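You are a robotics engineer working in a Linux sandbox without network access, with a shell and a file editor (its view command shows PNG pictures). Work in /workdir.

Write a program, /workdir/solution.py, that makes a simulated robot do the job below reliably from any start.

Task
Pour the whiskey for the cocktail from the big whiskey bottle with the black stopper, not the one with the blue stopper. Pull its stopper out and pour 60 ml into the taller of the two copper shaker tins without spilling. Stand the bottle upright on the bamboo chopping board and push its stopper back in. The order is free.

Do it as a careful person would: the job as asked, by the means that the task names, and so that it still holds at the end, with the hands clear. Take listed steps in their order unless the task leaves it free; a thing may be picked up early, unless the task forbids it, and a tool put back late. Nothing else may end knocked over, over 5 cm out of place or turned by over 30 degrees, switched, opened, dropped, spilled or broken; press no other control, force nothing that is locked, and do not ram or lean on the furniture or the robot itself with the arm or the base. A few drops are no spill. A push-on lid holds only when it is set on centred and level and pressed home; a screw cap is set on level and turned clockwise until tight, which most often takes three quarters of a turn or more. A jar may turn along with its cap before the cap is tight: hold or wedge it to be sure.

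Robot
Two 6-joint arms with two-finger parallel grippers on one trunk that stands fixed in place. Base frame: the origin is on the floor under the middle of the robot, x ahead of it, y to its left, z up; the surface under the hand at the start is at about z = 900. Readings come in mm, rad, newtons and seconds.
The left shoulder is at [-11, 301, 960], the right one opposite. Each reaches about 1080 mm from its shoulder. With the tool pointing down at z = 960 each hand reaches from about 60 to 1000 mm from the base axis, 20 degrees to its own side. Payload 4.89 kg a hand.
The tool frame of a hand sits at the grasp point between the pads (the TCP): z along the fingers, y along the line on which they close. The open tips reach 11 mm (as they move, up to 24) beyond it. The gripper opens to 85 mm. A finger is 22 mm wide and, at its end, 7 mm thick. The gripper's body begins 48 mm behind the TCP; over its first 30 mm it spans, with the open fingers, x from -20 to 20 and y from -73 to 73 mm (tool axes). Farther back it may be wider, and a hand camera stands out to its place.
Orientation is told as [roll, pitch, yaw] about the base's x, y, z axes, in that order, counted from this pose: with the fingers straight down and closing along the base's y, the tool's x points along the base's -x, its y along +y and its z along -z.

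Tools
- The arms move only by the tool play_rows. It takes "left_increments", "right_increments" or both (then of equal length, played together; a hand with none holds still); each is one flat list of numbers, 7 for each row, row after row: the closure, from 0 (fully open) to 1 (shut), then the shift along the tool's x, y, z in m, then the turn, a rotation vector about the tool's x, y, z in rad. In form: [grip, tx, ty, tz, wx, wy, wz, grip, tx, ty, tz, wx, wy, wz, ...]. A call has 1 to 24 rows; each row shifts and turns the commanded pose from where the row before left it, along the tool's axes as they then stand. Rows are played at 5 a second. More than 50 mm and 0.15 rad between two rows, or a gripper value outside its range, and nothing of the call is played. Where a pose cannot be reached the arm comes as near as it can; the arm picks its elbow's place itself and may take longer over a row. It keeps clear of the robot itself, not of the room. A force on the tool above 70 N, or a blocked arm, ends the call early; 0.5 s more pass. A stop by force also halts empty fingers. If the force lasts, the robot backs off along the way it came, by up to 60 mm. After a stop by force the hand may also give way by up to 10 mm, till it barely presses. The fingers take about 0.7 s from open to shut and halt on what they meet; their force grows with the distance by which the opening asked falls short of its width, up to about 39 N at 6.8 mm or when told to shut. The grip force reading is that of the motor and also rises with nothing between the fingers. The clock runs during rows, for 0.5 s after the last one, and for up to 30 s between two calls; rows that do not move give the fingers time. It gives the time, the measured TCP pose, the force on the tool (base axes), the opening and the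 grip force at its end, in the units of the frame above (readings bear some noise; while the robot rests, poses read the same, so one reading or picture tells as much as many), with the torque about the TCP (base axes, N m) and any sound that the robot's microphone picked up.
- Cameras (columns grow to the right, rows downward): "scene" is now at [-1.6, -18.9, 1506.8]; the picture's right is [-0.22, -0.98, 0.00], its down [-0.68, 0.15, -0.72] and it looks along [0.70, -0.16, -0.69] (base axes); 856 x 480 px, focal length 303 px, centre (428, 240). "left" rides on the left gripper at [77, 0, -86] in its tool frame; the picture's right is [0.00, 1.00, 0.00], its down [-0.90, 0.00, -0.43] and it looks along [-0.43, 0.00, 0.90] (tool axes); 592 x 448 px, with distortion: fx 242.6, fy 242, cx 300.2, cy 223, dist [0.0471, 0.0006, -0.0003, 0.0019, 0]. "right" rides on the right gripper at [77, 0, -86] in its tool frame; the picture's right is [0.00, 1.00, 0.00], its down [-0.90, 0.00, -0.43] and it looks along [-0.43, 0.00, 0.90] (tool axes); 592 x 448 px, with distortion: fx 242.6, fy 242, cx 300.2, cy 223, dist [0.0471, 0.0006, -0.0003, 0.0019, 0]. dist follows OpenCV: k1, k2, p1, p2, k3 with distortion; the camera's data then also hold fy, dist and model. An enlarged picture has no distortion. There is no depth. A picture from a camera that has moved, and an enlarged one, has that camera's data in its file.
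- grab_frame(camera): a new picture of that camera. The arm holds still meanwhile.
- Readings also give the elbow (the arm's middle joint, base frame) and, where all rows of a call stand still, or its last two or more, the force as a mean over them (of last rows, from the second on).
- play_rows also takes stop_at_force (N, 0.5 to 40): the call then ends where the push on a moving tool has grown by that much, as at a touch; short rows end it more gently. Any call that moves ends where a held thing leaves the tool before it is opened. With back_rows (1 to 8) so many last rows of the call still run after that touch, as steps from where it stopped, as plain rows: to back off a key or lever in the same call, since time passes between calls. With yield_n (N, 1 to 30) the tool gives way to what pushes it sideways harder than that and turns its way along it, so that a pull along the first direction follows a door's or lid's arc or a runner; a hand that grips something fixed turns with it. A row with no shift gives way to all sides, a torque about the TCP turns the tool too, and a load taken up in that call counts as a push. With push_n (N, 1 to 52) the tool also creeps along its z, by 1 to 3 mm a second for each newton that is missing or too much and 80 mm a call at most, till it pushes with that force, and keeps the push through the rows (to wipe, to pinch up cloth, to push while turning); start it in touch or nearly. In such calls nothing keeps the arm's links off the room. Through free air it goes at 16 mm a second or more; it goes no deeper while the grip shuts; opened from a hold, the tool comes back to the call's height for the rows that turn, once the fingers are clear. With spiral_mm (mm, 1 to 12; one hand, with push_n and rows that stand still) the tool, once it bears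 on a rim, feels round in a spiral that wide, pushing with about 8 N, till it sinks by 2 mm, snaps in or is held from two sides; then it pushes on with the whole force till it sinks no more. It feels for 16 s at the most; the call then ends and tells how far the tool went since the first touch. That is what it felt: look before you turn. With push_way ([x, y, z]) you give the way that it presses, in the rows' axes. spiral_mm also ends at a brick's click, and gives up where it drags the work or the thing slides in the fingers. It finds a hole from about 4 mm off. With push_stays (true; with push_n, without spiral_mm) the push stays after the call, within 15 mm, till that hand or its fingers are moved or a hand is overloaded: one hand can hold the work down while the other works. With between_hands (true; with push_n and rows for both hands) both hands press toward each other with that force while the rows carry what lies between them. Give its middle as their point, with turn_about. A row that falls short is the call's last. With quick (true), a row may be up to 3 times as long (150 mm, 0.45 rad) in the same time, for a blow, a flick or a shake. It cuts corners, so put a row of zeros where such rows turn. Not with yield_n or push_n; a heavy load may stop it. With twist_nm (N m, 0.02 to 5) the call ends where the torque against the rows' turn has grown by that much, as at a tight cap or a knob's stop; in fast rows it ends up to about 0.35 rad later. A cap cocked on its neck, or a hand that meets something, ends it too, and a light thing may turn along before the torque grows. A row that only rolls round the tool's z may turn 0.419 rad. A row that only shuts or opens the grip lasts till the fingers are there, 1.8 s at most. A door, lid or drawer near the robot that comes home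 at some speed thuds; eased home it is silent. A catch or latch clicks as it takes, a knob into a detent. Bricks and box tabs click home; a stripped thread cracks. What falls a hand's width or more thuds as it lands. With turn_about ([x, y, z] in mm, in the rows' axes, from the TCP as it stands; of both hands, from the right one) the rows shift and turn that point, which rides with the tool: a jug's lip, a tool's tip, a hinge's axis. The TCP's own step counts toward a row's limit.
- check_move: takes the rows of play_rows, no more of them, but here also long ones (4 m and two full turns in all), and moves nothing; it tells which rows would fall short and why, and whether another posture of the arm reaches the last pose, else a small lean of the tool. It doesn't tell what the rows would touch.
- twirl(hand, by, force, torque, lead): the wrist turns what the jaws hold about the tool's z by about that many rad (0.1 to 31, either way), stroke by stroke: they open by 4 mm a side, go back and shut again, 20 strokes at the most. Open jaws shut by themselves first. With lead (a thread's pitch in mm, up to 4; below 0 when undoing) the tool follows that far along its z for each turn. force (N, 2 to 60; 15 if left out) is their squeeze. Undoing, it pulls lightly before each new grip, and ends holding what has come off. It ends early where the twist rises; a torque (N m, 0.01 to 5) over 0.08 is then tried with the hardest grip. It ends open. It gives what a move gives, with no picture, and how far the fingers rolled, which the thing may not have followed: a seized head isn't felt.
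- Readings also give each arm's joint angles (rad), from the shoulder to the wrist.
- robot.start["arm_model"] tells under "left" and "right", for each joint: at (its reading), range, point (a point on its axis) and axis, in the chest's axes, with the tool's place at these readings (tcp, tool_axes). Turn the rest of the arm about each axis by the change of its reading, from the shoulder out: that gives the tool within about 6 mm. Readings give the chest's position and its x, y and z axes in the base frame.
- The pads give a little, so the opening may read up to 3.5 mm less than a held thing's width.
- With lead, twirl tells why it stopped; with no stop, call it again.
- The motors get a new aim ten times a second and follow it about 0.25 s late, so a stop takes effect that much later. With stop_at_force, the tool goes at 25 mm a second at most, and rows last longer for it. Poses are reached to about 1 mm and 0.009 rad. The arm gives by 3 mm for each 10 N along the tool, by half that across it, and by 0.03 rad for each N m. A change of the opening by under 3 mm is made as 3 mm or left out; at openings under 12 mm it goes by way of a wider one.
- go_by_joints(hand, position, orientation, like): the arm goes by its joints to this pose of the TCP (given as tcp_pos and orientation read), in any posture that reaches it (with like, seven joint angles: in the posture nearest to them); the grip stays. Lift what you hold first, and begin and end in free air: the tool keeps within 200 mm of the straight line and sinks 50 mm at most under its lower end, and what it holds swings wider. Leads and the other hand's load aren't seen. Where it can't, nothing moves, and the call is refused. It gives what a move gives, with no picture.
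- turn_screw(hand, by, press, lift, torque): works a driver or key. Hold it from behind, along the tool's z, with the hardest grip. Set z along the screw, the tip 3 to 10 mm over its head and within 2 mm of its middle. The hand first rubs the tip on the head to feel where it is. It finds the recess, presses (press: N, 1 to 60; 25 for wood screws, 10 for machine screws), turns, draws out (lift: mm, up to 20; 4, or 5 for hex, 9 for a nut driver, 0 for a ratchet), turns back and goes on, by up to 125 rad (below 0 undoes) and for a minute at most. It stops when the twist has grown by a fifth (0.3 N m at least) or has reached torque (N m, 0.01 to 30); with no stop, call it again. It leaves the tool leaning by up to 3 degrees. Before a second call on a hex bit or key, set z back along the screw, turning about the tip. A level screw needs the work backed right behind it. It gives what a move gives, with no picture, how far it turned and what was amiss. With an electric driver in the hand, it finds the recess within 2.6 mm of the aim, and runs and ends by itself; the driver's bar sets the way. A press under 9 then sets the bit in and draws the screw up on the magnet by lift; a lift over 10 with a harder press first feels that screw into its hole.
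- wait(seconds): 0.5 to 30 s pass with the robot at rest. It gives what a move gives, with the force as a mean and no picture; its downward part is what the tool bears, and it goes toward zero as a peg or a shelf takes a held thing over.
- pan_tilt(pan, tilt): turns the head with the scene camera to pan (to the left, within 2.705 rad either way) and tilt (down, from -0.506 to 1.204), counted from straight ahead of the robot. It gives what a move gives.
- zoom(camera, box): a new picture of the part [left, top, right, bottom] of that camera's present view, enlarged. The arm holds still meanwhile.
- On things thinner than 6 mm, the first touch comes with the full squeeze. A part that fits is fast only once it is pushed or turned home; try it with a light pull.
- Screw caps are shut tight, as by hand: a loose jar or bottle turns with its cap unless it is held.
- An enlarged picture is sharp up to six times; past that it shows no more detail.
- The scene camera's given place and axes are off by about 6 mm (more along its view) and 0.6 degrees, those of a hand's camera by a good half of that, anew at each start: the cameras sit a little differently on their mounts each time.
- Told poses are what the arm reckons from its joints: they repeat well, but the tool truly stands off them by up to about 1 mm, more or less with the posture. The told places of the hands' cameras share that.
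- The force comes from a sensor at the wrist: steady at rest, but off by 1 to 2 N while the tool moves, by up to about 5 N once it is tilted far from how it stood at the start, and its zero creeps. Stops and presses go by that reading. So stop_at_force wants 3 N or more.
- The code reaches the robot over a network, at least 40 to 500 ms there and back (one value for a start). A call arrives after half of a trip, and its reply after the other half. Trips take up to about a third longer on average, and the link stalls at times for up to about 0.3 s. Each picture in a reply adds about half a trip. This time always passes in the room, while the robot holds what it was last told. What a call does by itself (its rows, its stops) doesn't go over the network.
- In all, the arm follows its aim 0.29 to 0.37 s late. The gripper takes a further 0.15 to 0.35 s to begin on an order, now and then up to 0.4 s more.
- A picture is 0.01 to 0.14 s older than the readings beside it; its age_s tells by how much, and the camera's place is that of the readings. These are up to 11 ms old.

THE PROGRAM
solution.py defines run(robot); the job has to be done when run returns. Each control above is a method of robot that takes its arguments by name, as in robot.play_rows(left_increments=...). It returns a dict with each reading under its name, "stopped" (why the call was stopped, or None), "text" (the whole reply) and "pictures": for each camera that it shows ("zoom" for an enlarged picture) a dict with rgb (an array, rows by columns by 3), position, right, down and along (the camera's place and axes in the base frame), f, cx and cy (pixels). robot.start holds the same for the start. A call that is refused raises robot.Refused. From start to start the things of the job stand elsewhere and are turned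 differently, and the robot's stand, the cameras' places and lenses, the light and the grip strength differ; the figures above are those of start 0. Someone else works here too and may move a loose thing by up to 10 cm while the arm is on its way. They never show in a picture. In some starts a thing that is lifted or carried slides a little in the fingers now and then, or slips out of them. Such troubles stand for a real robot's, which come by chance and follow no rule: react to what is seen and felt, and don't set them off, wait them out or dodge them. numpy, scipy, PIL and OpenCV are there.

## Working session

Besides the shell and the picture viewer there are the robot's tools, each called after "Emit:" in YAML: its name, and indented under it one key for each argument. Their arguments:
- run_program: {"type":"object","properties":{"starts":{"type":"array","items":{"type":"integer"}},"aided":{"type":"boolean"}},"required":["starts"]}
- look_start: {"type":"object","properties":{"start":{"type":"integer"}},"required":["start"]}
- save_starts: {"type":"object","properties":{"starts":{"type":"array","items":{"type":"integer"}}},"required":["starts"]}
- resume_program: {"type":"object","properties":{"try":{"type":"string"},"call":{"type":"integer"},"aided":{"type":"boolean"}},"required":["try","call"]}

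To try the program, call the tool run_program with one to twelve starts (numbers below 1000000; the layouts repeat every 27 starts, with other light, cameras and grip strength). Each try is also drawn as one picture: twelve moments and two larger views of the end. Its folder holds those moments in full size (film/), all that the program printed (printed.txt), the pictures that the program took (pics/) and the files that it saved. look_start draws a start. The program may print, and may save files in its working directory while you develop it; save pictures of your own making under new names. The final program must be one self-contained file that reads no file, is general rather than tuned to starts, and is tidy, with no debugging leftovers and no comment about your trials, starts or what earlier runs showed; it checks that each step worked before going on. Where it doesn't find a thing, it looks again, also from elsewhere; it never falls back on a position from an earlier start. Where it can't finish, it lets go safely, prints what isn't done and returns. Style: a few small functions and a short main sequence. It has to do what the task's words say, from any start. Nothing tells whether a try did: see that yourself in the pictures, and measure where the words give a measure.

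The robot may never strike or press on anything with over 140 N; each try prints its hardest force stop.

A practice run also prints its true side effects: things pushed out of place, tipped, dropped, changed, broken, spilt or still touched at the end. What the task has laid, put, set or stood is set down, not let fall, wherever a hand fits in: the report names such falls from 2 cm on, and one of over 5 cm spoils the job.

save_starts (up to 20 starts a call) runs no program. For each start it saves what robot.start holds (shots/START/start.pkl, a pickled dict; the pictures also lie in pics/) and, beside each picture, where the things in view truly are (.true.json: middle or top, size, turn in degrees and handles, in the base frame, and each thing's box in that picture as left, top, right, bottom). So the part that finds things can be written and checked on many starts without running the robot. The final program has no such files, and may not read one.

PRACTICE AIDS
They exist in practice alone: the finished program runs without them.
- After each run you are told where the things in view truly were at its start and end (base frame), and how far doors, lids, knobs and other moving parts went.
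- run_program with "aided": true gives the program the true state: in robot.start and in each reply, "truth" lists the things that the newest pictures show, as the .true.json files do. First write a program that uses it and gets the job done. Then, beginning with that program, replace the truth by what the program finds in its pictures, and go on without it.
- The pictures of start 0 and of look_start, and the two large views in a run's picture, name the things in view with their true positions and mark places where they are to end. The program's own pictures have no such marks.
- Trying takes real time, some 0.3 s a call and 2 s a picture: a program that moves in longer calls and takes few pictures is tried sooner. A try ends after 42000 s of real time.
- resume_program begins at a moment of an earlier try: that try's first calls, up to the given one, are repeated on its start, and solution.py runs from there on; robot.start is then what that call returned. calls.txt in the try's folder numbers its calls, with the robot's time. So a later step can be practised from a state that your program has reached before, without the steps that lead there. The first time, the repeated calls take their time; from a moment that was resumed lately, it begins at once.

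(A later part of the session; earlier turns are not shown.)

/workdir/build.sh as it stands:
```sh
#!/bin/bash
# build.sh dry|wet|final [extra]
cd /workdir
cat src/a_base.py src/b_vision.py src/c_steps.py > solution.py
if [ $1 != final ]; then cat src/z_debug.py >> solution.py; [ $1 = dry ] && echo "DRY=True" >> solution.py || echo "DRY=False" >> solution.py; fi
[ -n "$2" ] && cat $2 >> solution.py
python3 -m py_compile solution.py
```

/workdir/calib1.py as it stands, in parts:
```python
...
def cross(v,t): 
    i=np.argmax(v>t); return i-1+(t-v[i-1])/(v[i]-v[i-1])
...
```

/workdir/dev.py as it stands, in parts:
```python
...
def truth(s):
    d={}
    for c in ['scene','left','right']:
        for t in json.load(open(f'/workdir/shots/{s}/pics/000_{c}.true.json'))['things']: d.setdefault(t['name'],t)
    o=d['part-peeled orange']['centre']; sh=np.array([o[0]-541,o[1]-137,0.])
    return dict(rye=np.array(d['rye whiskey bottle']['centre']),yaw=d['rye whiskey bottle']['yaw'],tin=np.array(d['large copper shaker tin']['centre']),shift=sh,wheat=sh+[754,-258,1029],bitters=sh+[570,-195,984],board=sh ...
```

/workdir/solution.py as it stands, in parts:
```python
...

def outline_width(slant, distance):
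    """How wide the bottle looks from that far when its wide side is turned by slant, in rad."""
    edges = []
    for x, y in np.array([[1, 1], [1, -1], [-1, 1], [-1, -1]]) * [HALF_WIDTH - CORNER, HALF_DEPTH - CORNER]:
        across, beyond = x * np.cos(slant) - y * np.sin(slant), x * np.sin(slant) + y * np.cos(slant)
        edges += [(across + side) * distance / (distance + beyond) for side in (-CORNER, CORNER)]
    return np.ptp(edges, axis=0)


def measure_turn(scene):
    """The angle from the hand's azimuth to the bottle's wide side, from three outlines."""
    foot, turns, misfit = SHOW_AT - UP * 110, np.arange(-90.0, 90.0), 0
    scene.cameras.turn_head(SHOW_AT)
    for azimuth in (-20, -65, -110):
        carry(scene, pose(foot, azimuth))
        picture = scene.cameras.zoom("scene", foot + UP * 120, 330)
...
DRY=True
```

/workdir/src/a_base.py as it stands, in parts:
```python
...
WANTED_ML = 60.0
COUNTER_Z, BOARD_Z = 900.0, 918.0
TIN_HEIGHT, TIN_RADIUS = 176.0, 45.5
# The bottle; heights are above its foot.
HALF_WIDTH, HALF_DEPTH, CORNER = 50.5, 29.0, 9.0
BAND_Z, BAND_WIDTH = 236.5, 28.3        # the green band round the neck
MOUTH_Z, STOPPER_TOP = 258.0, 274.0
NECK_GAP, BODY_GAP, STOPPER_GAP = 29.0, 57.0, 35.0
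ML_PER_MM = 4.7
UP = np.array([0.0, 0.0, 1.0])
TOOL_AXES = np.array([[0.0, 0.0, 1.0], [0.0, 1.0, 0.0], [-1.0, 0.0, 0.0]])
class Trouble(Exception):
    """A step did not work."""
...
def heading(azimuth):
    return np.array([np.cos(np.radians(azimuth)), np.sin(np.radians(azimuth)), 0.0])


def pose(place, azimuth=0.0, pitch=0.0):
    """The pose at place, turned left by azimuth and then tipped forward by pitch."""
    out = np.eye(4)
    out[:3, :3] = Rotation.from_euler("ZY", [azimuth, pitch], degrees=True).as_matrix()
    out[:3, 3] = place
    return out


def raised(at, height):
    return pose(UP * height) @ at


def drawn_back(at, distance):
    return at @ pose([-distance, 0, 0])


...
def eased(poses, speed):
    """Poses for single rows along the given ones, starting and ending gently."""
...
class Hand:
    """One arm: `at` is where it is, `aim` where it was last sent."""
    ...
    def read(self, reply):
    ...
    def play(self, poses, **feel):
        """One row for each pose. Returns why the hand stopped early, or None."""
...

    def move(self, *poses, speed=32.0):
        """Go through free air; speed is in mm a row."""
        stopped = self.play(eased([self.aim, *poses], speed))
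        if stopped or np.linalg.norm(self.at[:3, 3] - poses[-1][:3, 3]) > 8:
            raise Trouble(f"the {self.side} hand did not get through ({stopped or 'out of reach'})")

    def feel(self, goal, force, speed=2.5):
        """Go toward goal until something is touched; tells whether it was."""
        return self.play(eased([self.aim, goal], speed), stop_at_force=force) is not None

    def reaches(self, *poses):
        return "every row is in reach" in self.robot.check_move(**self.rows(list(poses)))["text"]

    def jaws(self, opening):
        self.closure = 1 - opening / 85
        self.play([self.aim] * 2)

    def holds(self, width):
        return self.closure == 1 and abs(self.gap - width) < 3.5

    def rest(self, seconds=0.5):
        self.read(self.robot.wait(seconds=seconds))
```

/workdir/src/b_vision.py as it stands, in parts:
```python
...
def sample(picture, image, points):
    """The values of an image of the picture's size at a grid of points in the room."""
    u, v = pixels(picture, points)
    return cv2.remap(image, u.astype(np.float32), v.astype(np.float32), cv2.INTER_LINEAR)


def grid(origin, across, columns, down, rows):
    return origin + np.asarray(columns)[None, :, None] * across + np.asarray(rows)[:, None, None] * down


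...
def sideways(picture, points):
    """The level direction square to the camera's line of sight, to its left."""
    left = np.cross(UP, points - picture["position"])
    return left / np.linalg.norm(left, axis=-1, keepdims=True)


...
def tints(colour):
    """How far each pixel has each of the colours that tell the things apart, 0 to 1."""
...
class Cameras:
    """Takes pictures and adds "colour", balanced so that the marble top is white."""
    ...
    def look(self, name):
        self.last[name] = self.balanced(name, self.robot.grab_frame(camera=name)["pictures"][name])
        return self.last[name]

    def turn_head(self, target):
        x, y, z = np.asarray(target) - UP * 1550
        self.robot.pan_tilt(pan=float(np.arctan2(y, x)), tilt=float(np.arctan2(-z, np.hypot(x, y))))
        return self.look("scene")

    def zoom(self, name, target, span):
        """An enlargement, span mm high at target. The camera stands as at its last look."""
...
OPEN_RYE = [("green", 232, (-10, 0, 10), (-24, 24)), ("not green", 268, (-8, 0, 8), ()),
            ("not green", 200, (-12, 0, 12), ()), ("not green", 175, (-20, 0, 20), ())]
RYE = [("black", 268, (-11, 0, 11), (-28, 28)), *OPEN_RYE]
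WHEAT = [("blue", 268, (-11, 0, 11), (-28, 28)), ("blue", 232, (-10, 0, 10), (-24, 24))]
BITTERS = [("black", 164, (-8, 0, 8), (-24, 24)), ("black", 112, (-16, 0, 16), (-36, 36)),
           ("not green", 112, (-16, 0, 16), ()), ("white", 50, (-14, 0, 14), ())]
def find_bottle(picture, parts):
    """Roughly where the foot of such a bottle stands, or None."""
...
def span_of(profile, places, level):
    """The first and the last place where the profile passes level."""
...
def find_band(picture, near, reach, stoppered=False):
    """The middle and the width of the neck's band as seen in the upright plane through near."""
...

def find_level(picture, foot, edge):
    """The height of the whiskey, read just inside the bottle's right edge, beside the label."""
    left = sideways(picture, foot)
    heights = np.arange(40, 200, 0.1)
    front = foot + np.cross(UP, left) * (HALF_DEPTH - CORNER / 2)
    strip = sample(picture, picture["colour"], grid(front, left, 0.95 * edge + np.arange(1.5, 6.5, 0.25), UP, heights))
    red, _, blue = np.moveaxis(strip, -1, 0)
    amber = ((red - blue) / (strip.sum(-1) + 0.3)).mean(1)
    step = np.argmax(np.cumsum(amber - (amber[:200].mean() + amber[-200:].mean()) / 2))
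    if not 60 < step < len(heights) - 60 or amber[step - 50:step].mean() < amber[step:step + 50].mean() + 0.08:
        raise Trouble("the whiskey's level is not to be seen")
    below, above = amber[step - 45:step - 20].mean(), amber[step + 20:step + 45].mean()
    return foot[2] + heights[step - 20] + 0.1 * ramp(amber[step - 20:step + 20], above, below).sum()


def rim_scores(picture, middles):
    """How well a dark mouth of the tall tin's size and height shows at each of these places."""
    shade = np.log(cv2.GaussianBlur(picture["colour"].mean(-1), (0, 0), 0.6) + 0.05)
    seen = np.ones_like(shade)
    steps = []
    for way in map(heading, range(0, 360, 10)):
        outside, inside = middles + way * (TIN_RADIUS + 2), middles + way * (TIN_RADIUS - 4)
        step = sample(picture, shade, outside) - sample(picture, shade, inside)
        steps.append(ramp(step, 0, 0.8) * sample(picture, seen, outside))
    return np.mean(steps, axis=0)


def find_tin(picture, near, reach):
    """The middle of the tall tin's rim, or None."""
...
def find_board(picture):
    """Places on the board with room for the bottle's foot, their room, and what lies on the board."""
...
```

View /workdir/tmp/m.png

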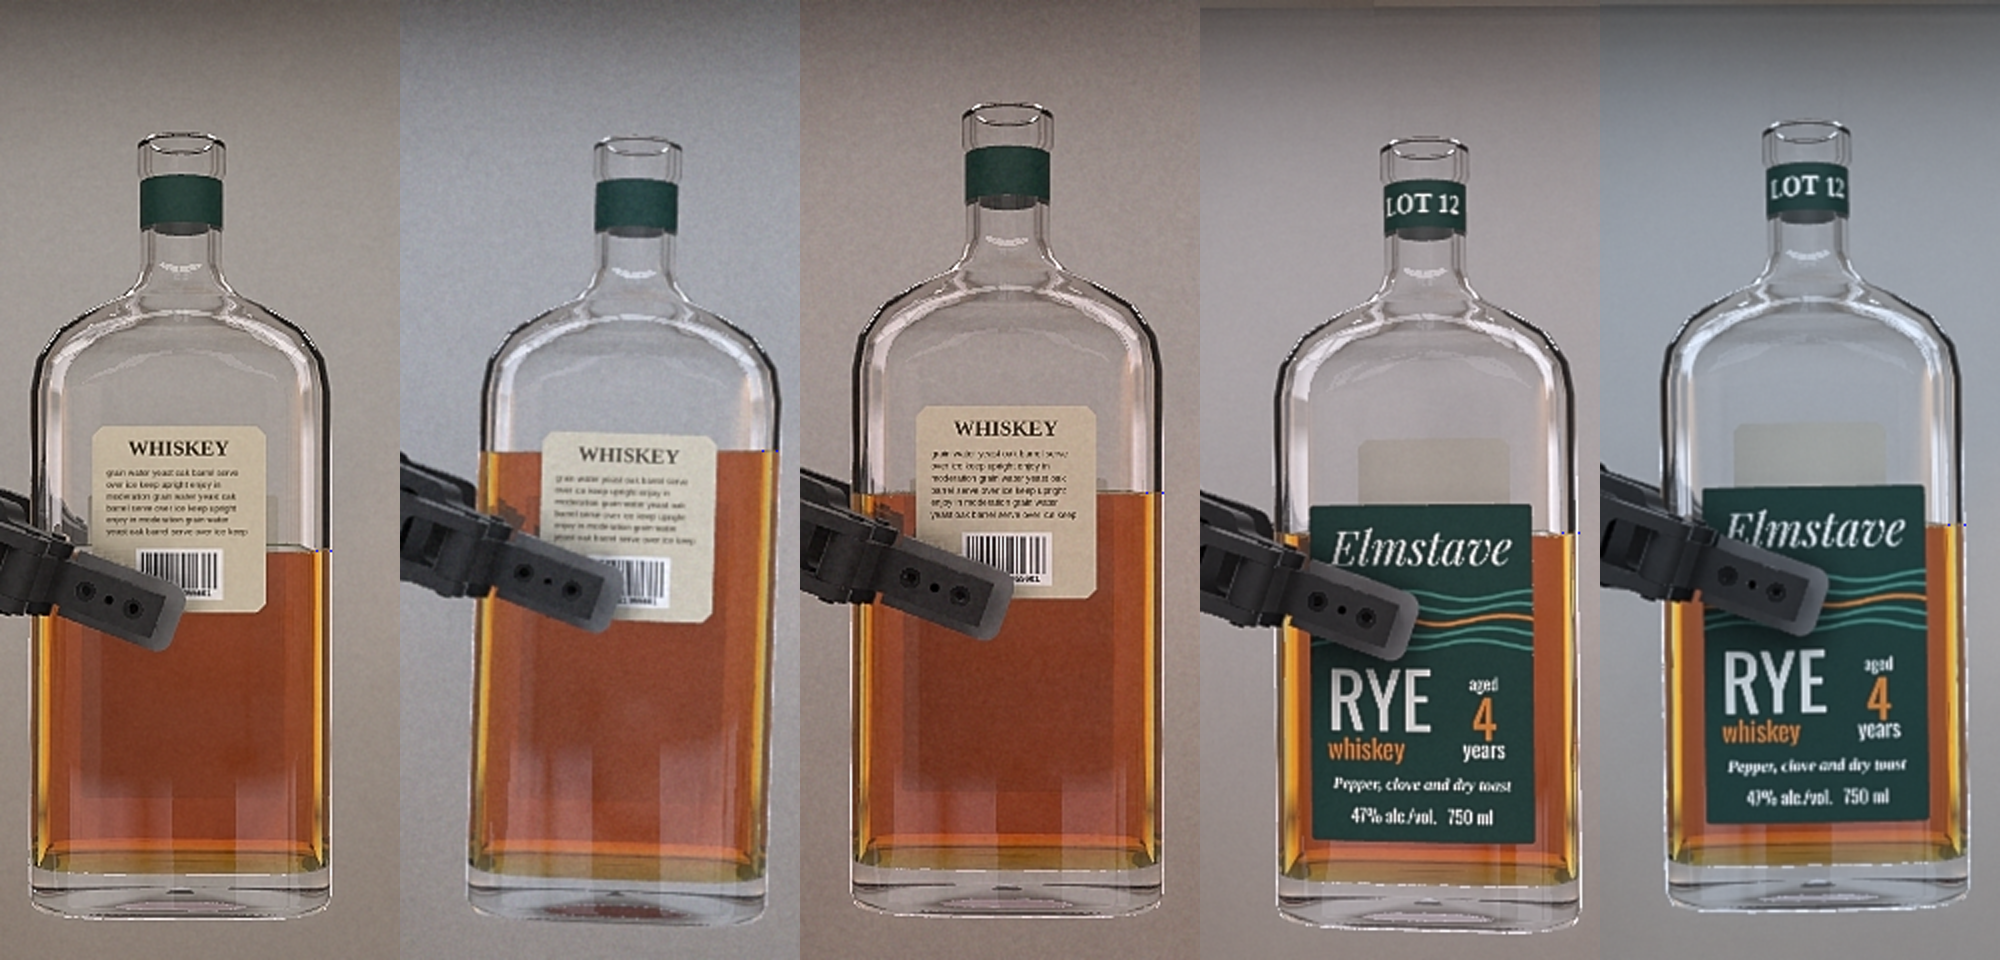

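```bash
cd /workdir && python3 - <<'E'
a=open('src/a_base.py').read()
a=a.replace("50.5, 29.0, 9.0","51.9, 29.0, 14.4").replace("236.5, 28.3 ","236.5, 28.5 ")
a=a.replace("""MOUTH_Z, STOPPER_TOP = 258.0, 274.0
""","""MOUTH_Z, STOPPER_TOP, STOPPER_LENGTH = 258.0, 274.0, 33.0
""")
a=a.replace('''    def move(self, *poses, speed=32.0):''','''    def go(self, *poses, speed=25.0):
        """Go as near to the last pose as the arm gets."""
        return self.play(eased([self.aim, *poses], speed))

    def move(self, *poses, speed=32.0):''')
a=a.replace("stopped = self.play(eased([self.aim, *poses], speed))\n        if stopped or","stopped = self.go(*poses, speed=speed)\n        if stopped or")
open('src/a_base.py','w').write(a)
b=open('src/b_vision.py').read()
old=b[b.index('def find_level'):b.index('    red, _, blue = np.moveaxis(strip')]
b=b.replace(old,'''def outline_width(slant, distance):
    """How wide the bottle looks from that far when its wide side is turned by slant."""
    cos, sin, edges = np.cos(np.radians(slant)), np.sin(np.radians(slant)), []
    for x, y in np.array([[1, 1], [1, -1], [-1, 1], [-1, -1]]) * [HALF_WIDTH - CORNER, HALF_DEPTH - CORNER]:
        edges += [(x * cos - y * sin + side) * distance / (distance + x * sin + y * cos) for side in (-CORNER, CORNER)]
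    return np.ptp(edges, axis=0)


def find_level(picture, foot, edge):
    """The height of the whiskey, read just inside the bottle's right edge, beside the label."""
    left = sideways(picture, foot)
    heights = np.arange(40, 200, 0.1)
    front = foot + np.cross(UP, left) * (HALF_DEPTH - 4.5)
    strip = sample(picture, picture["colour"], grid(front, left, 0.95 * edge + np.arange(3, 8, 0.25), UP, heights))
''')
b=b.replace('''def rim_scores''','''def find_green(picture, near):
    """The middle of the largest green patch, as an offset from near square to the line of sight."""
    offsets = np.arange(-42, 42, 0.5)
    left = sideways(picture, near)
    up = np.cross(near - picture["position"], left) / np.linalg.norm(near - picture["position"])
    green = tints(sample(picture, picture["colour"], grid(near, left, offsets, up, offsets)))["green"]
    mask = cv2.morphologyEx((cv2.GaussianBlur(green, (0, 0), 1) > 0.5).astype(np.uint8), cv2.MORPH_CLOSE, np.ones((9, 9)))
    count, _, stats, middles = cv2.connectedComponentsWithStats(mask)
    if count < 2 or stats[1:, 4].max() < 200:
        raise Trouble("the bottle's neck is not to be seen")
    return offsets[0] + 0.5 * middles[1 + stats[1:, 4].argmax()]


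def find_cork(picture, hand):
    """The pose of the cork's tip in a hand that is seen along its closing line, before the wall."""
    across, along = np.arange(-48, 48, 0.2), np.arange(-22, 70, 0.2)
    colour = sample(picture, picture["colour"], grid(hand[:3, 3], hand[:3, 2], across, hand[:3, 0], along))
    colour = cv2.GaussianBlur(colour, (0, 0), 1.5)
    wall = np.linspace(colour[:, :15].mean(1), colour[:, -15:].mean(1), len(across), axis=1)
    spans = [span_of(row, across, 0.15) for row in (np.abs(colour - wall) / wall).max(-1)]
    spans = np.array([[np.nan] * 2 if span is None else span for span in spans])
    middles, widths = spans.mean(1), np.ptp(spans, axis=1)
    tip = along[np.argmin(widths > 12)]
    cork = (along > tip - 11) & (along < tip - 3.5)
    if not cork.any() or not np.all(np.abs(widths[cork] - CORK_WIDTH) < 3.5):
        raise Trouble("the cork is not to be seen below the fingers")
    slope, offset = np.polyfit(along[cork] - tip, middles[cork] - np.median(middles[:40]), 1)
    return pose([tip, 0, offset], 0, -90 - np.degrees(np.arctan(slope)))


def rim_scores''')
open('src/b_vision.py','w').write(b)
a=open('src/a_base.py').read()
a=a.replace("STOPPER_TOP, STOPPER_LENGTH = 258.0, 274.0, 33.0","STOPPER_TOP, CORK_WIDTH = 258.0, 274.0, 20.0")
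open('src/a_base.py','w').write(a)
E
cat > src/c_steps.py <<'E'
# ---------------------------------------------------------------- moving the bottle

SIDE_GRIP = pose([-21, 0, 105], 0, 20)      # the left hand on the bottle's body
PARKED = pose([470, -470, 1380], 0, 90)     # the right hand out of the way
SHOW_AT = np.array([440.0, 0.0, 1440.0])    # the bottle's foot before the head camera


class Scene:
    """The robot, and what is known of the things."""

    def __init__(self, robot):
        self.left, self.right = Hand(robot, "left"), Hand(robot, "right")
        self.cameras = Cameras(robot)
        self.neighbours = []    # feet of the other bottles
        self.foot = None        # where the bottle stands, or last stood
        self.azimuth = None     # from which the left hand takes it there
        self.ready = False      # it stands on the board with its wide side along that azimuth
        self.hold = None        # its pose in the left hand
        self.open = False       # its stopper is out
        self.tin = None         # the middle of the tall tin's rim
        self.full = None        # the level's depth below the band before the first portion
        self.poured = 0.0


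def off_line(points, start, way, length):
    """How far the points lie, seen from above, from the line that runs from start along way."""
    offset = (np.asarray(points) - start)[..., :2]
    along = np.clip(offset @ way[:2], 0, length)
    return np.linalg.norm(offset - along[..., None] * way[:2], axis=-1)


def survey(scene):
    """Find the three bottles with the head camera, else with the left hand's."""
    cameras = scene.cameras
    scene.left.go(raised(scene.left.aim, max(1330 - scene.left.aim[2, 3], 0)), pose([400, 330, 1330], 0, 90), speed=32)
    for y in (-100, 150, -350, None):
        if y is None:
            scene.left.move(pose([480, 150, 1400], -35, 60))
            picture = cameras.look("left")
        else:
            target = np.array([700, y, 1090])
            cameras.turn_head(target)
            picture = cameras.zoom("scene", target, 560)
        scene.foot = find_bottle(picture, OPEN_RYE if scene.open else RYE)
        others = [find_bottle(picture, parts) for parts in (WHEAT, BITTERS)]
        scene.neighbours = [foot for foot in others if foot is not None]
        if scene.foot is not None:
            return
    raise Trouble("the bottle with the black stopper is not to be seen")


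def sight_bottle(scene):
    """Look at the neck with the left hand's camera. Returns how far the bottle stands off."""
    picture = scene.cameras.look("left")
    near, eye = scene.foot + UP * BAND_Z, picture["position"]
    for reach in (170, 50):
        if reach == 50:
            picture = scene.cameras.zoom("left", near + UP * 12, 120)
        band = find_band(picture, near, reach, stoppered=not scene.open)
        if band is None:
            raise Trouble("the bottle's neck is not to be seen")
        near = eye + (band[0] - eye) * BAND_WIDTH / band[1]
    front = 1 - BAND_WIDTH / 2 / np.linalg.norm((near - eye)[:2])
    height = eye[2] + (near - eye)[2] * front - BAND_Z
    before, scene.foot = scene.foot, np.r_[near[:2], min(COUNTER_Z, BOARD_Z, key=lambda z: abs(z - height))]
    return np.linalg.norm(scene.foot - before)


def neck_grip(foot, azimuth, pitch):
    return drawn_back(pose(foot + UP * 232, azimuth, pitch), 3)


def plan_neck_grip(scene):
    """The azimuth and pitch of a grip that keeps clear of the other bottles and, if any does, is in reach."""
    def cost(azimuth):
        room = off_line([*scene.neighbours, np.zeros(3)], scene.foot, -heading(azimuth), 250).min()
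        return abs(azimuth + 45) - 3 * min(room, 115)

    choices = [(azimuth, pitch) for azimuth in sorted(range(-85, -4, 10), key=cost)[:6] for pitch in (30, 22, 15)]
    for choice in choices:
        grip = neck_grip(scene.foot, *choice)
        if scene.left.reaches(drawn_back(grip, 170), drawn_back(grip, -8), raised(grip, 40)):
            return choice
    return choices[0]


def close_in(scene):
    """Go toward the neck, looking twice on the way. Returns the grip's azimuth and pitch."""
    for _ in range(5):
        choice = plan_neck_grip(scene)
        for distance, allowed in ((170, 25), (60, 15)):
            scene.left.move(drawn_back(neck_grip(scene.foot, *choice), distance))
            if sight_bottle(scene) > allowed:
                break
        else:
            return choice
    raise Trouble("the bottle does not stay in its place")


def lift_by_neck(scene):
    left = scene.left
    left.jaws(70)
    azimuth, pitch = close_in(scene)
    grip = neck_grip(scene.foot, azimuth, pitch)
    left.move(drawn_back(grip, 45))
    if left.feel(grip, 6, speed=5):
        raise Trouble("the hand met something on its way to the neck")
    left.jaws(0)
    if not left.holds(NECK_GAP):
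        raise Trouble("the fingers missed the neck")
    scene.hold, scene.azimuth = np.linalg.inv(grip) @ pose(scene.foot, azimuth), azimuth
    carry(scene, pose(scene.foot + UP * 25, azimuth), speed=8)
    height = next((h for h in (310, 200, 120, 70) if left.reaches(raised(grip, h + 10))), 35)
    inward = -heading(azimuth) * 160 * (height < 310)
    carry(scene, pose(scene.foot + UP * height, azimuth), pose(scene.foot + UP * 310 + inward, azimuth))


def carry(scene, *places, speed=26.0):
    """Move the held bottle through these poses of its own."""
    gap = scene.left.gap
    scene.left.move(*(place @ np.linalg.inv(scene.hold) for place in places), speed=speed)
    if not scene.left.holds(gap):
        raise Trouble("the bottle slipped out")


def measure_turn(scene):
    """The angle from the hand's azimuth to the bottle's wide side, from three outlines."""
    foot, turns, scales = SHOW_AT - UP * 125, np.arange(-90.0, 90.0), np.linspace(0.94, 1.06, 25)[:, None]
    misfit = (40 * (scales - 1)) ** 2
    scene.cameras.turn_head(SHOW_AT)
    for azimuth in (-20, -62, -104):
        carry(scene, pose(foot, azimuth))
        picture = scene.cameras.zoom("scene", foot + UP * 120, 330)
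        width = np.ptp(find_outline(picture, foot, (60, 130)))
        misfit = misfit + (scales * outline_width(azimuth + turns - 90, foot[0] - picture["position"][0]) - width) ** 2
    if misfit.min() > 40:
        raise Trouble("the bottle's outline does not fit its shape")
    return turns[misfit.min(0).argmin()]


def look_at_board(scene):
    for y in (100, 300, -100):
        board = find_board(scene.cameras.turn_head([550, y, BOARD_Z]))
        if board is not None and len(board[0]):
            return board
    raise Trouble("no free place is to be seen on the chopping board")


def choose_place(scene, turn):
    """A free place on the board, the azimuth for the grip on the body there, and that of the neck grip."""
    places, room, clutter = look_at_board(scene)
    options = []
    for azimuth in range(-95, -14, 5):
        neck_azimuth = (azimuth - turn + 145) % 180 - 145
        lanes = [off_line([*clutter, np.zeros(3)], place, -heading(azimuth), 300).min() for place in places]
        worth = np.minimum(room, 80) + np.minimum(lanes, 55) - 0.05 * (np.abs(places[:, 0] - 490) + places[:, 1])
        strain = 0.1 * abs(azimuth + 45) + max(abs(neck_azimuth + 55) - 45, 0)
        options.append((strain - worth.max(), azimuth, neck_azimuth, places[worth.argmax()]))
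    for _, azimuth, neck_azimuth, place in sorted(options):
        down = pose(place, neck_azimuth) @ np.linalg.inv(scene.hold)
        views = [body_view(place, a) for a in (neck_azimuth, other_side(azimuth), azimuth)]
        if scene.left.reaches(down, *views, drawn_back(pose(place, azimuth), 80) @ SIDE_GRIP):
            return place, azimuth, neck_azimuth
    raise Trouble("no free place on the chopping board is in reach")


def let_go(scene):
    scene.left.jaws(85)
    scene.hold = None
    scene.left.go(pose(-heading(scene.azimuth) * 80) @ scene.left.aim)


def set_down(scene):
    """Lower the held bottle over scene.foot till it bears, and let it go."""
    left, place = scene.left, pose(scene.foot, scene.azimuth)
    height = max((left.at @ scene.hold)[2, 3] - scene.foot[2], 35)
    carry(scene, raised(place, height), raised(place, 35), speed=22)
    left.rest()
    if not left.feel(raised(place, -20) @ np.linalg.inv(scene.hold), 5, speed=2):
        raise Trouble("nothing was felt under the bottle")
    let_go(scene)


def bring_to_board(scene):
    """Stand the bottle on the board with a narrow side toward the left hand."""
    survey(scene)
    lift_by_neck(scene)
    scene.foot, azimuth, scene.azimuth = choose_place(scene, measure_turn(scene))
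    set_down(scene)
    scene.azimuth, scene.ready = azimuth, True


def body_view(foot, azimuth):
    """Where the left hand looks from before it takes the body."""
    return pose(foot, azimuth) @ pose([-98, 0, 110]) @ SIDE_GRIP


def other_side(azimuth):
    return azimuth - 50 if azimuth > -65 else azimuth + 50


def locate_bottle(scene):
    """Sight the neck from two sides, so that the error in the camera's place drops out."""
    place, sights = scene.foot, []
    for azimuth in (other_side(scene.azimuth), scene.azimuth):
        now = np.degrees(np.arctan2(scene.left.aim[1, 0], scene.left.aim[0, 0]))
        scene.left.move(*(body_view(place, a) for a in np.linspace(now, azimuth, 5)))
        if sight_bottle(scene) > 28:
            raise Trouble("the bottle has been moved")
        sights.append((scene.foot[:2], pose(place, azimuth)[:2, :2]))
    (first, first_turn), (second, second_turn) = sights
    error = np.linalg.solve(first_turn - second_turn, first - second)
    if np.linalg.norm(error) > 18:
        raise Trouble("the bottle has been moved")
    scene.foot = np.r_[second - second_turn @ error, BOARD_Z]


def take_body(scene):
    """Grip the bottle across its thickness as it stands on the board."""
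    left = scene.left
    if scene.hold is not None:
        return
    if not scene.ready:
        bring_to_board(scene)
    locate_bottle(scene)
    bottle = pose(scene.foot, scene.azimuth)
    left.move(drawn_back(bottle, 80) @ SIDE_GRIP, drawn_back(bottle, 55) @ SIDE_GRIP)
    left.feel(bottle @ SIDE_GRIP, 5, speed=4)
    if np.linalg.norm((left.at - bottle @ SIDE_GRIP)[:3, 3]) > 6:
        raise Trouble("the hand met something on its way to the body")
    left.jaws(0)
    if not left.holds(BODY_GAP):
        raise Trouble("the fingers do not lie flat on the bottle")
    scene.hold = np.linalg.inv(left.at) @ bottle


# ---------------------------------------------------------------- the stopper

def draw_stopper(scene):
    take_body(scene)
    right = scene.right
    grip = pose(scene.foot + UP * (STOPPER_TOP + 3), scene.azimuth, 90)
    right.move(raised(grip, 65), raised(grip, 35))
    if right.feel(grip, 6, speed=5):
        raise Trouble("the hand met something on its way to the stopper")
    right.jaws(0)
    if not right.holds(STOPPER_GAP):
        raise Trouble("the fingers missed the stopper")
    right.move(raised(grip, 45), speed=3)
    if not right.holds(STOPPER_GAP):
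        raise Trouble("the stopper slipped out of the fingers")
    scene.open = True
    right.go(raised(grip, 65), PARKED, speed=32)


def measure_cork(scene):
    """Show the stopper to the head camera. Returns the pose of the cork's tip in the right hand."""
    place = np.array([430.0, -200.0, 1410.0])
    x, y, z = place - scene.cameras.turn_head(place)["position"]
    sight = pose(place, np.degrees(np.arctan2(y, x)), np.degrees(np.arctan2(-z, np.hypot(x, y))))
    scene.right.move(sight @ pose([0, 0, 0], -90, 90))
    if not scene.right.holds(STOPPER_GAP):
        raise Trouble("the stopper slipped out of the fingers")
    return find_cork(scene.cameras.zoom("scene", place - UP * 22, 130), scene.right.at)


def seat_stopper(scene):
    """Feel the cork into the mouth, push it down and let it go."""
    right = scene.right
    touch = pose(scene.foot + UP * MOUTH_Z, scene.azimuth) @ np.linalg.inv(measure_cork(scene))
    right.move(raised(touch, 45), raised(touch, 16))
    right.rest()
    if not right.feel(raised(touch, -32), 5, speed=2):
        raise Trouble("the bottle was not felt under the cork")
    down = list(-right.at[2, :3] @ TOOL_AXES)
    if "sank" not in (right.play([right.aim] * 3, push_n=25, spiral_mm=7, push_way=down) or ""):
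        raise Trouble("the cork did not find the mouth")
    right.jaws(70)
    scene.open = False
    right.go(raised(right.aim, 50))


def push_stopper(scene):
    take_body(scene)
    right = scene.right
    if scene.open:
        right.heard = ""
        seat_stopper(scene)
    if "snap" not in right.heard:
        top = pose(scene.foot + UP * (STOPPER_TOP + 24), scene.azimuth, 90)
        right.move(raised(top, 25))
        right.jaws(0)
        right.feel(raised(top, -10), 5, speed=2)
        right.play([right.aim] * 10, push_n=50)
        right.go(raised(top, 35))
    if "snap" not in right.heard:
        raise Trouble("the stopper did not snap home")
    right.go(PARKED, speed=32)
    let_go(scene)
    scene.left.move(body_view(scene.foot, scene.azimuth))
    if sight_bottle(scene) > 20:
        raise Trouble("the bottle has been moved")


# ---------------------------------------------------------------- pouring

READY_TILT = 68.0
FLOW_ML_PER_DEGREE = 8.3


def flow_tilt(ullage):
    """The tilt at which whiskey starts to run when its level stands that far below the band."""
    return 78.9 + (ullage - 85.5) / 5.25


def read_bottle(scene):
    """Hold the bottle up. Returns the level's depth below the band and the bottle's pose as seen."""
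    carry(scene, pose(SHOW_AT, -90))
    scene.cameras.turn_head(SHOW_AT + UP * 110)
    scene.left.rest()
    bottle = scene.left.at @ scene.hold
    foot, neck = bottle[:3, 3], (bottle @ [0, 0, BAND_Z, 1])[:3]
    picture = scene.cameras.zoom("scene", foot + UP * 135, 330)
    left = sideways(picture, foot)
    band = find_band(picture, neck + np.cross(UP, left) * BAND_WIDTH / 2, 60)
    if band is None:
        raise Trouble("the bottle's neck is not to be seen")
    edges = find_outline(picture, foot, (25, 60))
    scale = outline_width(0, foot[0] - picture["position"][0]) / np.ptp(edges)
    lean = (band[0] - foot) @ left - edges.mean()
    level = find_level(picture, foot, edges[0] + 0.45 * lean)
    seen = pose([neck[0], band[0][1], band[0][2]], -90, np.degrees(-lean / (BAND_Z - 42))) @ pose(-UP * BAND_Z)
    return (band[0][2] - level) * scale, seen


def go_to_tin(scene):
    """Find the tall tin with the right hand's camera and bring that hand to watch it."""
    for shift in ([0, 0, 0], [60, 170, 0], [-60, -130, 0]):
        scene.right.move(pose(shift) @ PARKED)
        scene.tin = find_tin(scene.cameras.look("right"), [520, -280], 330)
        if scene.tin is not None:
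            scene.right.move(pose(scene.tin + [60, -190, 250], 0, 90))
            tin_stays(scene)
            return
    raise Trouble("the tall shaker tin is not to be seen")


def tin_stays(scene):
    """Look at the tin again; tells whether it stands where it stood."""
    tin = find_tin(scene.cameras.look("right"), scene.tin, 150)
    if tin is None:
        raise Trouble("the tall shaker tin is not to be seen")
    before, scene.tin = scene.tin, tin
    return np.linalg.norm(tin - before) < 8


def over_tin(scene, tilt):
    """The bottle's pose with its neck just over the tin's rim and its body clear of the other bottles."""
    azimuth = max((-90, -75, -60, -45), key=lambda a: min(
        off_line([*scene.neighbours, np.zeros(3)], scene.tin, -heading(a), 270).min(), 90))
    return pose(scene.tin - heading(azimuth) * TIN_RADIUS + UP * 32, azimuth, tilt) @ pose(-UP * (MOUTH_Z - 34))


def lower_to_tin(scene):
    for _ in range(4):
        carry(scene, raised(over_tin(scene, 50), 190))
        if tin_stays(scene):
            carry(scene, raised(over_tin(scene, READY_TILT), 50), over_tin(scene, READY_TILT), speed=18)
            if tin_stays(scene):
                return
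            carry(scene, raised(scene.left.at @ scene.hold, 130))
    raise Trouble("the tin does not stay in its place")


def sight_neck(scene):
    """Where the right hand's camera sees the band, measured from a point fixed to the left hand."""
    near = (scene.left.at @ np.linalg.inv(SIDE_GRIP) @ [0, 0, BAND_Z, 1])[:3]
    return find_green(scene.cameras.zoom("right", near, 150), near)


def tip(scene, start, beyond):
    """Tip the bottle for a moment that far beyond the tilt at which it starts to run."""
    rise = (1 - np.cos(np.linspace(0, np.pi, 6))) / 2
    up = np.r_[np.linspace(READY_TILT, start - 8, 5)[:-1], start - 8 + (beyond + 8) * rise]
    places = [over_tin(scene, tilt) for tilt in np.r_[up[1:], [up[-1]] * 3, up[::-1]]]
    if scene.left.play([place @ np.linalg.inv(scene.hold) for place in places]):
        scene.left.go(places[0] @ np.linalg.inv(scene.hold))


def pour(scene):
    """Pour in portions, each sized from the level that the one before has left."""
    take_body(scene)
    go_to_tin(scene)
    carry(scene, pose(scene.foot + UP * 25, scene.azimuth), speed=8)
    carry(scene, pose(scene.foot + UP * 200, scene.azimuth))
    neck = camera_error = ullage = None
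    late = 0.0
    for _ in range(12):
        lower_to_tin(scene)
        neck_before, neck, portion = neck, sight_neck(scene), 0
        # A reading holds only if the bottle has not slid in the fingers since it was last here.
        if neck_before is not None and np.linalg.norm(neck - neck_before) < 2:
            missing = WANTED_ML - scene.poured
            portion = missing if missing < 30 else 0.65 * missing
            tip(scene, flow_tilt(ullage) + late, portion / FLOW_ML_PER_DEGREE)
            neck = sight_neck(scene)
        carry(scene, raised(over_tin(scene, READY_TILT), 50), raised(over_tin(scene, 50), 190), speed=20)
        ullage, seen = read_bottle(scene)
        if camera_error is None:
            camera_error = pose(((scene.left.at @ scene.hold - seen) @ [0, 0, SIDE_GRIP[2, 3], 1])[:3])
        scene.hold = np.linalg.inv(scene.left.at) @ camera_error @ seen
        scene.full = scene.full or ullage
        before, scene.poured = scene.poured, (ullage - scene.full) * ML_PER_MM
        if portion:
            late += (portion - (scene.poured - before)) / FLOW_ML_PER_DEGREE
        if scene.poured > WANTED_ML - 3:
            carry(scene, pose(scene.foot + UP * 300, scene.azimuth))
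            return set_down(scene)
    raise Trouble("the whiskey does not run")


# ---------------------------------------------------------------- the job

def recover(scene):
    """After a trouble: stand the bottle down if it is held, and bring both hands clear."""
    left, right = scene.left, scene.right
    if not scene.open:
        right.jaws(70)
    right.go(raised(right.aim, max(1265 - right.aim[2, 3], 0)), PARKED)
    if scene.hold is not None and left.gap > 20:
        if (left.at @ scene.hold)[2, 3] > scene.foot[2] + 3:
            carry(scene, raised(left.at @ scene.hold, 120), pose(scene.foot + UP * 300, scene.azimuth))
            set_down(scene)
        else:
            let_go(scene)
    else:
        left.jaws(85)
        left.go(drawn_back(left.aim, 85))
        scene.hold, scene.ready = None, False


def run(robot):
    scene = Scene(robot)
    scene.right.move(PARKED)
    for step in (draw_stopper, pour, push_stopper):
        for _ in range(4):
            try:
                step(scene)
                break
            except Trouble as trouble:
                print("Trouble:", trouble)
                recover(scene)
        else:
            return
E
cat > src/z_debug.py <<'E'


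# ======== development only
np.set_printoptions(legacy='1.25', precision=1, suppress=True, linewidth=200)
import traceback, builtins
LOG = open('log.txt', 'w')
def print(*a):
    builtins.print(*a, file=LOG, flush=True)
    if str(a[0]).startswith(('Trouble', 'END', 'Not done', 'Traceback')): builtins.print(*[str(x)[-300:] for x in a])
class Spy:
    def __init__(s, robot):
        s.robot, s.start, s.n, s.truth, s.r = robot, robot.start, 0, {}, dict(robot.start)
        s.Refused = robot.Refused; s.fresh = {}
    def __getattr__(s, name):
        def call(**kw):
            r = getattr(s.robot, name)(**kw); s.n += 1
            if 'time' in r: s.r = r
            s.fresh = {}
            for t in r.get('truth', []):
                k = t['name']
                if k == 'cork stopper' and abs((t['yaw'] - 142)) < 2 and t['centre'][2] == 1158 and t['centre'][0] > 690 and t['centre'][1] < -150: continue
                s.truth[k] = s.fresh[k] = t
            extra = {k: v for k, v in r.items() if not k.startswith(('left_', 'right_', 'left j', 'right j', 'chest', 'head', 'time', 'text', 'pictures', 'truth', 'taken', 'every', 'stopped in')) and v is not None and 'times;' not in k and name != 'check_move'}
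            if 'as much as was asked' in extra.get('stopped', ''): extra['stopped'] = extra['stopped'][:17] + ' touch'
            opts = {k: v for k, v in kw.items() if 'increments' not in k and k != 'push_way'} if name == 'play_rows' else {}
            if extra or opts:
                h = 'left' if 'left_increments' in kw else 'right'
                print(f'   #{s.n} t={s.r["time"]} {name} {opts} {h}', r.get(h + '_tcp_pos'), 'F', r.get(h + '_force'), 'gap', r.get(h + '_finger_gap'), str(extra)[:330])
            if name == 'grab_frame' or name == 'zoom':
                for k, h in (('rye whiskey bottle', 'left'), ('cork stopper', 'right')):
                    H = getattr(SC[0], h) if SC else None
                    if k in s.fresh and H is not None and H.closure == 1:
                        t = s.fresh[k]; p = (np.linalg.inv(H.at) @ [*t['centre'], 1])[:3]
                        if h not in LAST or np.linalg.norm(p - LAST[h]) > 2:
                            LAST[h] = p; print(f'   #{s.n} t={s.r["time"]} in {h}', p, 'tilt', t['tilt'], 'yaw', t['yaw'], 'gap', H.gap)
            return r
        return call
SC = []; SPY = []; LAST = {}
def _trace(name, after=None):
    f = globals()[name]
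    def g(*a, **k):
        n0 = SPY[0].n; out = f(*a, **k)
        print(f'{name} #{n0}-{SPY[0].n} t={SPY[0].r["time"]}', after(out, *a) if after else '')
        return out
    globals()[name] = g
def _err(k, p):
    t = SPY[0].truth.get(k)
    return None if t is None or p is None else (np.array(p) - t['centre'])[:2]
def _rye():
    t = SPY[0].truth.get('rye whiskey bottle'); return t and (t['centre'], t['yaw'], t['tilt'])
def _cork():
    t = SPY[0].truth.get('cork stopper')
    return t and ((np.linalg.inv(SC[0].right.at) @ [*t['centre'], 1])[:3], t['tilt'])
_init = Scene.__init__
def _i(self, robot): _init(self, robot); SC.append(self)
Scene.__init__ = _i
_trace('survey', lambda o, s: ('err', _err('rye whiskey bottle', s.foot), s.neighbours))
_trace('sight_bottle', lambda o, s: (round(float(o), 1), 'err', _err('rye whiskey bottle', s.foot), _rye()))
_trace('locate_bottle', lambda o, s: ('err', _err('rye whiskey bottle', s.foot)))
_trace('plan_neck_grip', lambda o, s: o)
_trace('measure_turn', lambda o, s: (o, 'true', _rye() and (_rye()[1] + 104 + 90) % 180 - 90))
_trace('choose_place', lambda o, s, t: o)
_trace('measure_cork', lambda o, s: ('tip', o[:3, 3], 'middle', (o @ [0, 0, 16.5, 1])[:3], 'tilt', round(float(np.degrees(o[2, 2])), 1), 'true', _cork()))
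_trace('tin_stays', lambda o, s: (o, 'err', _err('large copper shaker tin', s.tin)))
_trace('sight_neck', lambda o, s: o)
_trace('read_bottle', lambda o, s: ('ullage', round(float(o[0]), 2), 'seen-nominal', (o[1] - s.left.at @ s.hold)[:3, 3], 'tilt', round(float(np.degrees(-o[1][1, 2])), 2), 'F', s.left.force))
_trace('draw_stopper')
_trace('push_stopper', lambda o, s: s.right.heard)
_outline = find_outline
def find_outline(*a):
    o = _outline(*a); print('      outline', o, round(float(np.ptp(o)), 1)); return o
_jaws = Hand.jaws
def _j(s, o):
    _jaws(s, o)
    if o == 0: print('   shut', s.side, s.gap, s.force)
Hand.jaws = _j
_tip = tip
def tip(scene, start, beyond):
    print('tip #%d start' % SPY[0].n, round(start, 2), 'beyond', round(beyond, 2), 'poured', round(scene.poured, 1))
    if DRY:
        _tip(scene, 77, -7); globals()['WANTED_ML'] = -100
    else: _tip(scene, start, beyond)
_run = run
def run(robot):
    SPY.append(Spy(robot))
    try: _run(SPY[0])
    except Exception: print(traceback.format_exc())
    t = SPY[0].truth.get('cork stopper')
    print('END poured', round(SC[0].poured, 1), 'heard', SC[0].right.heard, t and (t['centre'], t['tilt']))
E
./build.sh dry
```

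```text
(no output)
```

Emit:
run_program:
  starts: [11,10,17,4]
  aided: true

```text
start 11: the program ran to its end; ended at 232 s after 116 calls; force stops 0; side effects: none; picture: runs/012_start11/film.png
truly, at the start (base frame, mm): rye whiskey bottle middle [838.0, -49.0, 1029.0], turned -107.0 degrees; large copper shaker tin middle [493.0, -171.0, 988.0], turned -64.0 degrees; chopping board top [578.0, 142.0, 918.0], turned 88.0 degrees; bitters cap middle [620.0, -146.0, 1062.0], turned 112.0 degrees; part-peeled orange middle [591.0, 187.0, 955.0], turned 90.0 degrees; half-lifted orange peel middle [618.0, 163.0, 968.0], turned 90.0 degrees; bitters bottle middle [620.0, -146.0, 984.0], turned 112.0 degrees; torn orange end middle [532.0, -67.0, 917.0], turned 90.0 degrees; bamboo chopping board middle [578.0, 142.0, 909.0], turned 88.0 degrees
truly, at the end (base frame, mm): rye whiskey bottle middle [486.0, 43.0, 1047.0], turned -75.0 degrees; large copper shaker tin middle [493.0, -171.0, 988.0], turned -64.0 degrees; chopping board top [578.0, 142.0, 918.0], turned 88.0 degrees; cork stopper middle [486.0, 43.0, 1176.0], turned -83.0 degrees; part-peeled orange middle [591.0, 187.0, 955.0], turned 90.0 degrees; half-lifted orange peel middle [618.0, 163.0, 968.0], turned 90.0 degrees; bamboo chopping board middle [578.0, 142.0, 909.0], turned 88.0 degrees; orange peel middle [651.0, 151.0, 923.0]; torn orange end middle [532.0, -67.0, 917.0], turned 90.0 degrees; bitters cap middle [620.0, -146.0, 1062.0], turned 112.0 degrees; bitters bottle middle [620.0, -146.0, 984.0], turned 112.0 degrees; small copper shaker tin middle [475.0, -565.0, 964.0], turned 90.0 degrees; tall copper jigger middle [600.0, -515.0, 961.0], turned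 90.0 degrees; black muddler middle [590.0, -625.0, 1004.0], turned 90.0 degrees; gilt rocks glass middle [485.0, -450.0, 946.0], turned 110.0 degrees
truly, parts that move: syrup pump slides from 0 (shut) to 13 (open) mm: -0 at the start, -0 to -0 on the way, -0 at the end
END poured 2.7 heard snap ([486.0, 43.0, 1176.0], 0)

start 10: the program ran to its end; ended at 328 s after 195 calls; force stops 0; side effects: none; picture: runs/012_start10/film.png
truly, at the start (base frame, mm): rye whiskey bottle middle [846.0, -5.0, 1029.0], turned 66.0 degrees; large copper shaker tin middle [459.0, -274.0, 988.0], turned -137.0 degrees; chopping board top [578.0, 142.0, 918.0], turned 88.0 degrees; bitters cap middle [620.0, -146.0, 1062.0], turned 112.0 degrees; bitters bottle middle [620.0, -146.0, 984.0], turned 112.0 degrees; torn orange end middle [532.0, -67.0, 917.0], turned 90.0 degrees; part-peeled orange middle [591.0, 187.0, 955.0], turned 90.0 degrees; half-lifted orange peel middle [618.0, 163.0, 968.0], turned 90.0 degrees
truly, at the end (base frame, mm): rye whiskey bottle middle [477.0, 73.0, 1047.0], turned 139.0 degrees; large copper shaker tin middle [459.0, -274.0, 988.0], turned -137.0 degrees; chopping board top [578.0, 142.0, 918.0], turned 88.0 degrees; cork stopper middle [477.0, 73.0, 1176.0], turned 138.0 degrees; part-peeled orange middle [591.0, 187.0, 955.0], turned 90.0 degrees; bamboo chopping board middle [578.0, 142.0, 909.0], turned 88.0 degrees; half-lifted orange peel middle [618.0, 163.0, 968.0], turned 90.0 degrees; orange peel middle [651.0, 151.0, 923.0]; torn orange end middle [532.0, -67.0, 917.0], turned 90.0 degrees; bitters cap middle [620.0, -146.0, 1062.0], turned 112.0 degrees; bitters bottle middle [620.0, -146.0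, 984.0], turned 112.0 degrees; small copper shaker tin middle [475.0, -565.0, 964.0], turned 90.0 degrees; tall copper jigger middle [600.0, -515.0, 961.0], turned 90.0 degrees; black muddler middle [590.0, -625.0, 1004.0], turned 90.0 degrees
truly, parts that move: syrup pump slides from 0 (shut) to 13 (open) mm: -0 at the start, -0 to -0 on the way, -0 at the end
Trouble: the bottle has been moved
Trouble: the left hand did not get through (out of reach)
Trouble: the left hand did not get through (out of reach)
Trouble: the left hand did not get through (out of reach)
END poured 0.0 heard  ([477.0, 73.0, 1176.0], 0)

start 17: the program ran to its end; ended at 301 s after 178 calls; force stops 0; side effects: whiskey rye/cap is still touched; picture: runs/012_start17/film.png
truly, at the start (base frame, mm): rye whiskey bottle middle [939.0, -155.0, 1029.0], turned 131.0 degrees; large copper shaker tin middle [490.0, -234.0, 988.0], turned 159.0 degrees; chopping board top [578.0, 142.0, 918.0], turned 88.0 degrees; bitters cap middle [620.0, -146.0, 1062.0], turned 112.0 degrees; bitters bottle middle [620.0, -146.0, 984.0], turned 112.0 degrees; part-peeled orange middle [591.0, 187.0, 955.0], turned 90.0 degrees; half-lifted orange peel middle [618.0, 163.0, 968.0], turned 90.0 degrees; cork stopper middle [804.0, -209.0, 1158.0], turned 142.0 degrees; gilt rocks glass middle [485.0, -450.0, 946.0], turned 110.0 degrees; torn orange end middle [532.0, -67.0, 917.0], turned 90.0 degrees; gilt glass mug middle [636.0, -344.0, 946.0], turned 18.0 degrees; bamboo chopping board middle [578.0, 142.0, 909.0], turned 88.0 degrees
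truly, at the end (base frame, mm): rye whiskey bottle middle [527.0, 45.0, 1047.0], turned 134.0 degrees; large copper shaker tin middle [490.0, -234.0, 988.0], turned 159.0 degrees; chopping board top [578.0, 142.0, 918.0], turned 88.0 degrees; cork stopper middle [471.0, -469.0, 1359.0], turned 176.0 degrees; part-peeled orange middle [591.0, 187.0, 955.0], turned 90.0 degrees; bamboo chopping board middle [578.0, 142.0, 909.0], turned 88.0 degrees; half-lifted orange peel middle [618.0, 163.0, 968.0], turned 90.0 degrees; orange peel middle [651.0, 152.0, 923.0]; torn orange end middle [532.0, -67.0, 917.0], turned 90.0 degrees; bitters cap middle [620.0, -146.0, 1062.0], turned 112.0 degrees; bitters bottle middle [620.0, -146.0, 984.0], turned 112.0 degrees; small copper shaker tin middle [475.0, -565.0, 964.0], turned 90.0 degrees; tall copper jigger middle [600.0, -515.0, 961.0], turned 90.0 degrees; black muddler middle [590.0, -625.0, 1004.0], turned 90.0 degrees; gilt rocks glass middle [485.0, -450.0, 946.0], turned 110.0 degrees
truly, parts that move: syrup pump slides from 0 (shut) to 13 (open) mm: -0 at the start, -0 to -0 on the way, -0 at the end
Trouble: the cork is not to be seen below the fingers
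Trouble: the cork is not to be seen below the fingers
Trouble: the cork is not to be seen below the fingers
Trouble: the cork is not to be seen below the fingers
END poured 2.1 heard  ([471.0, -469.0, 1359.0], 1)

start 4: the program ran to its end; ended at 214 s after 110 calls; force stops 0; side effects: none; picture: runs/012_start4/film.png
truly, at the start (base frame, mm): rye whiskey bottle middle [765.0, -95.0, 1029.0], turned -178.0 degrees; large copper shaker tin middle [468.0, -236.0, 988.0], turned 107.0 degrees; chopping board top [578.0, 143.0, 918.0], turned 88.0 degrees; bitters cap middle [620.0, -145.0, 1062.0], turned 112.0 degrees; part-peeled orange middle [591.0, 188.0, 955.0], turned 90.0 degrees; half-lifted orange peel middle [618.0, 163.0, 968.0], turned 90.0 degrees; bamboo chopping board middle [578.0, 143.0, 909.0], turned 88.0 degrees
truly, at the end (base frame, mm): rye whiskey bottle middle [497.0, 66.0, 1047.0], turned 135.0 degrees; large copper shaker tin middle [468.0, -236.0, 988.0], turned 107.0 degrees; chopping board top [578.0, 143.0, 918.0], turned 88.0 degrees; cork stopper middle [497.0, 66.0, 1176.0], turned 141.0 degrees; part-peeled orange middle [591.0, 188.0, 955.0], turned 90.0 degrees; half-lifted orange peel middle [618.0, 163.0, 968.0], turned 90.0 degrees; bamboo chopping board middle [578.0, 143.0, 909.0], turned 88.0 degrees; orange peel middle [651.0, 152.0, 923.0]; torn orange end middle [532.0, -67.0, 917.0], turned 90.0 degrees; bitters cap middle [620.0, -145.0, 1062.0], turned 112.0 degrees; bitters bottle middle [620.0, -145.0, 984.0], turned 112.0 degrees; small copper shaker tin middle [475.0, -565.0, 964.0], turned 90.0 degrees; tall copper jigger middle [600.0, -515.0, 961.0], turned 90.0 degrees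; black muddler middle [590.0, -625.0, 1004.0], turned 90.0 degrees; gilt rocks glass middle [485.0, -450.0, 946.0], turned 110.0 degrees
truly, parts that move: syrup pump slides from 0 (shut) to 13 (open) mm: -0 at the start, -0 to -0 on the way, -0 at the end
END poured -0.9 heard snap ([497.0, 66.0, 1176.0], 0)
```

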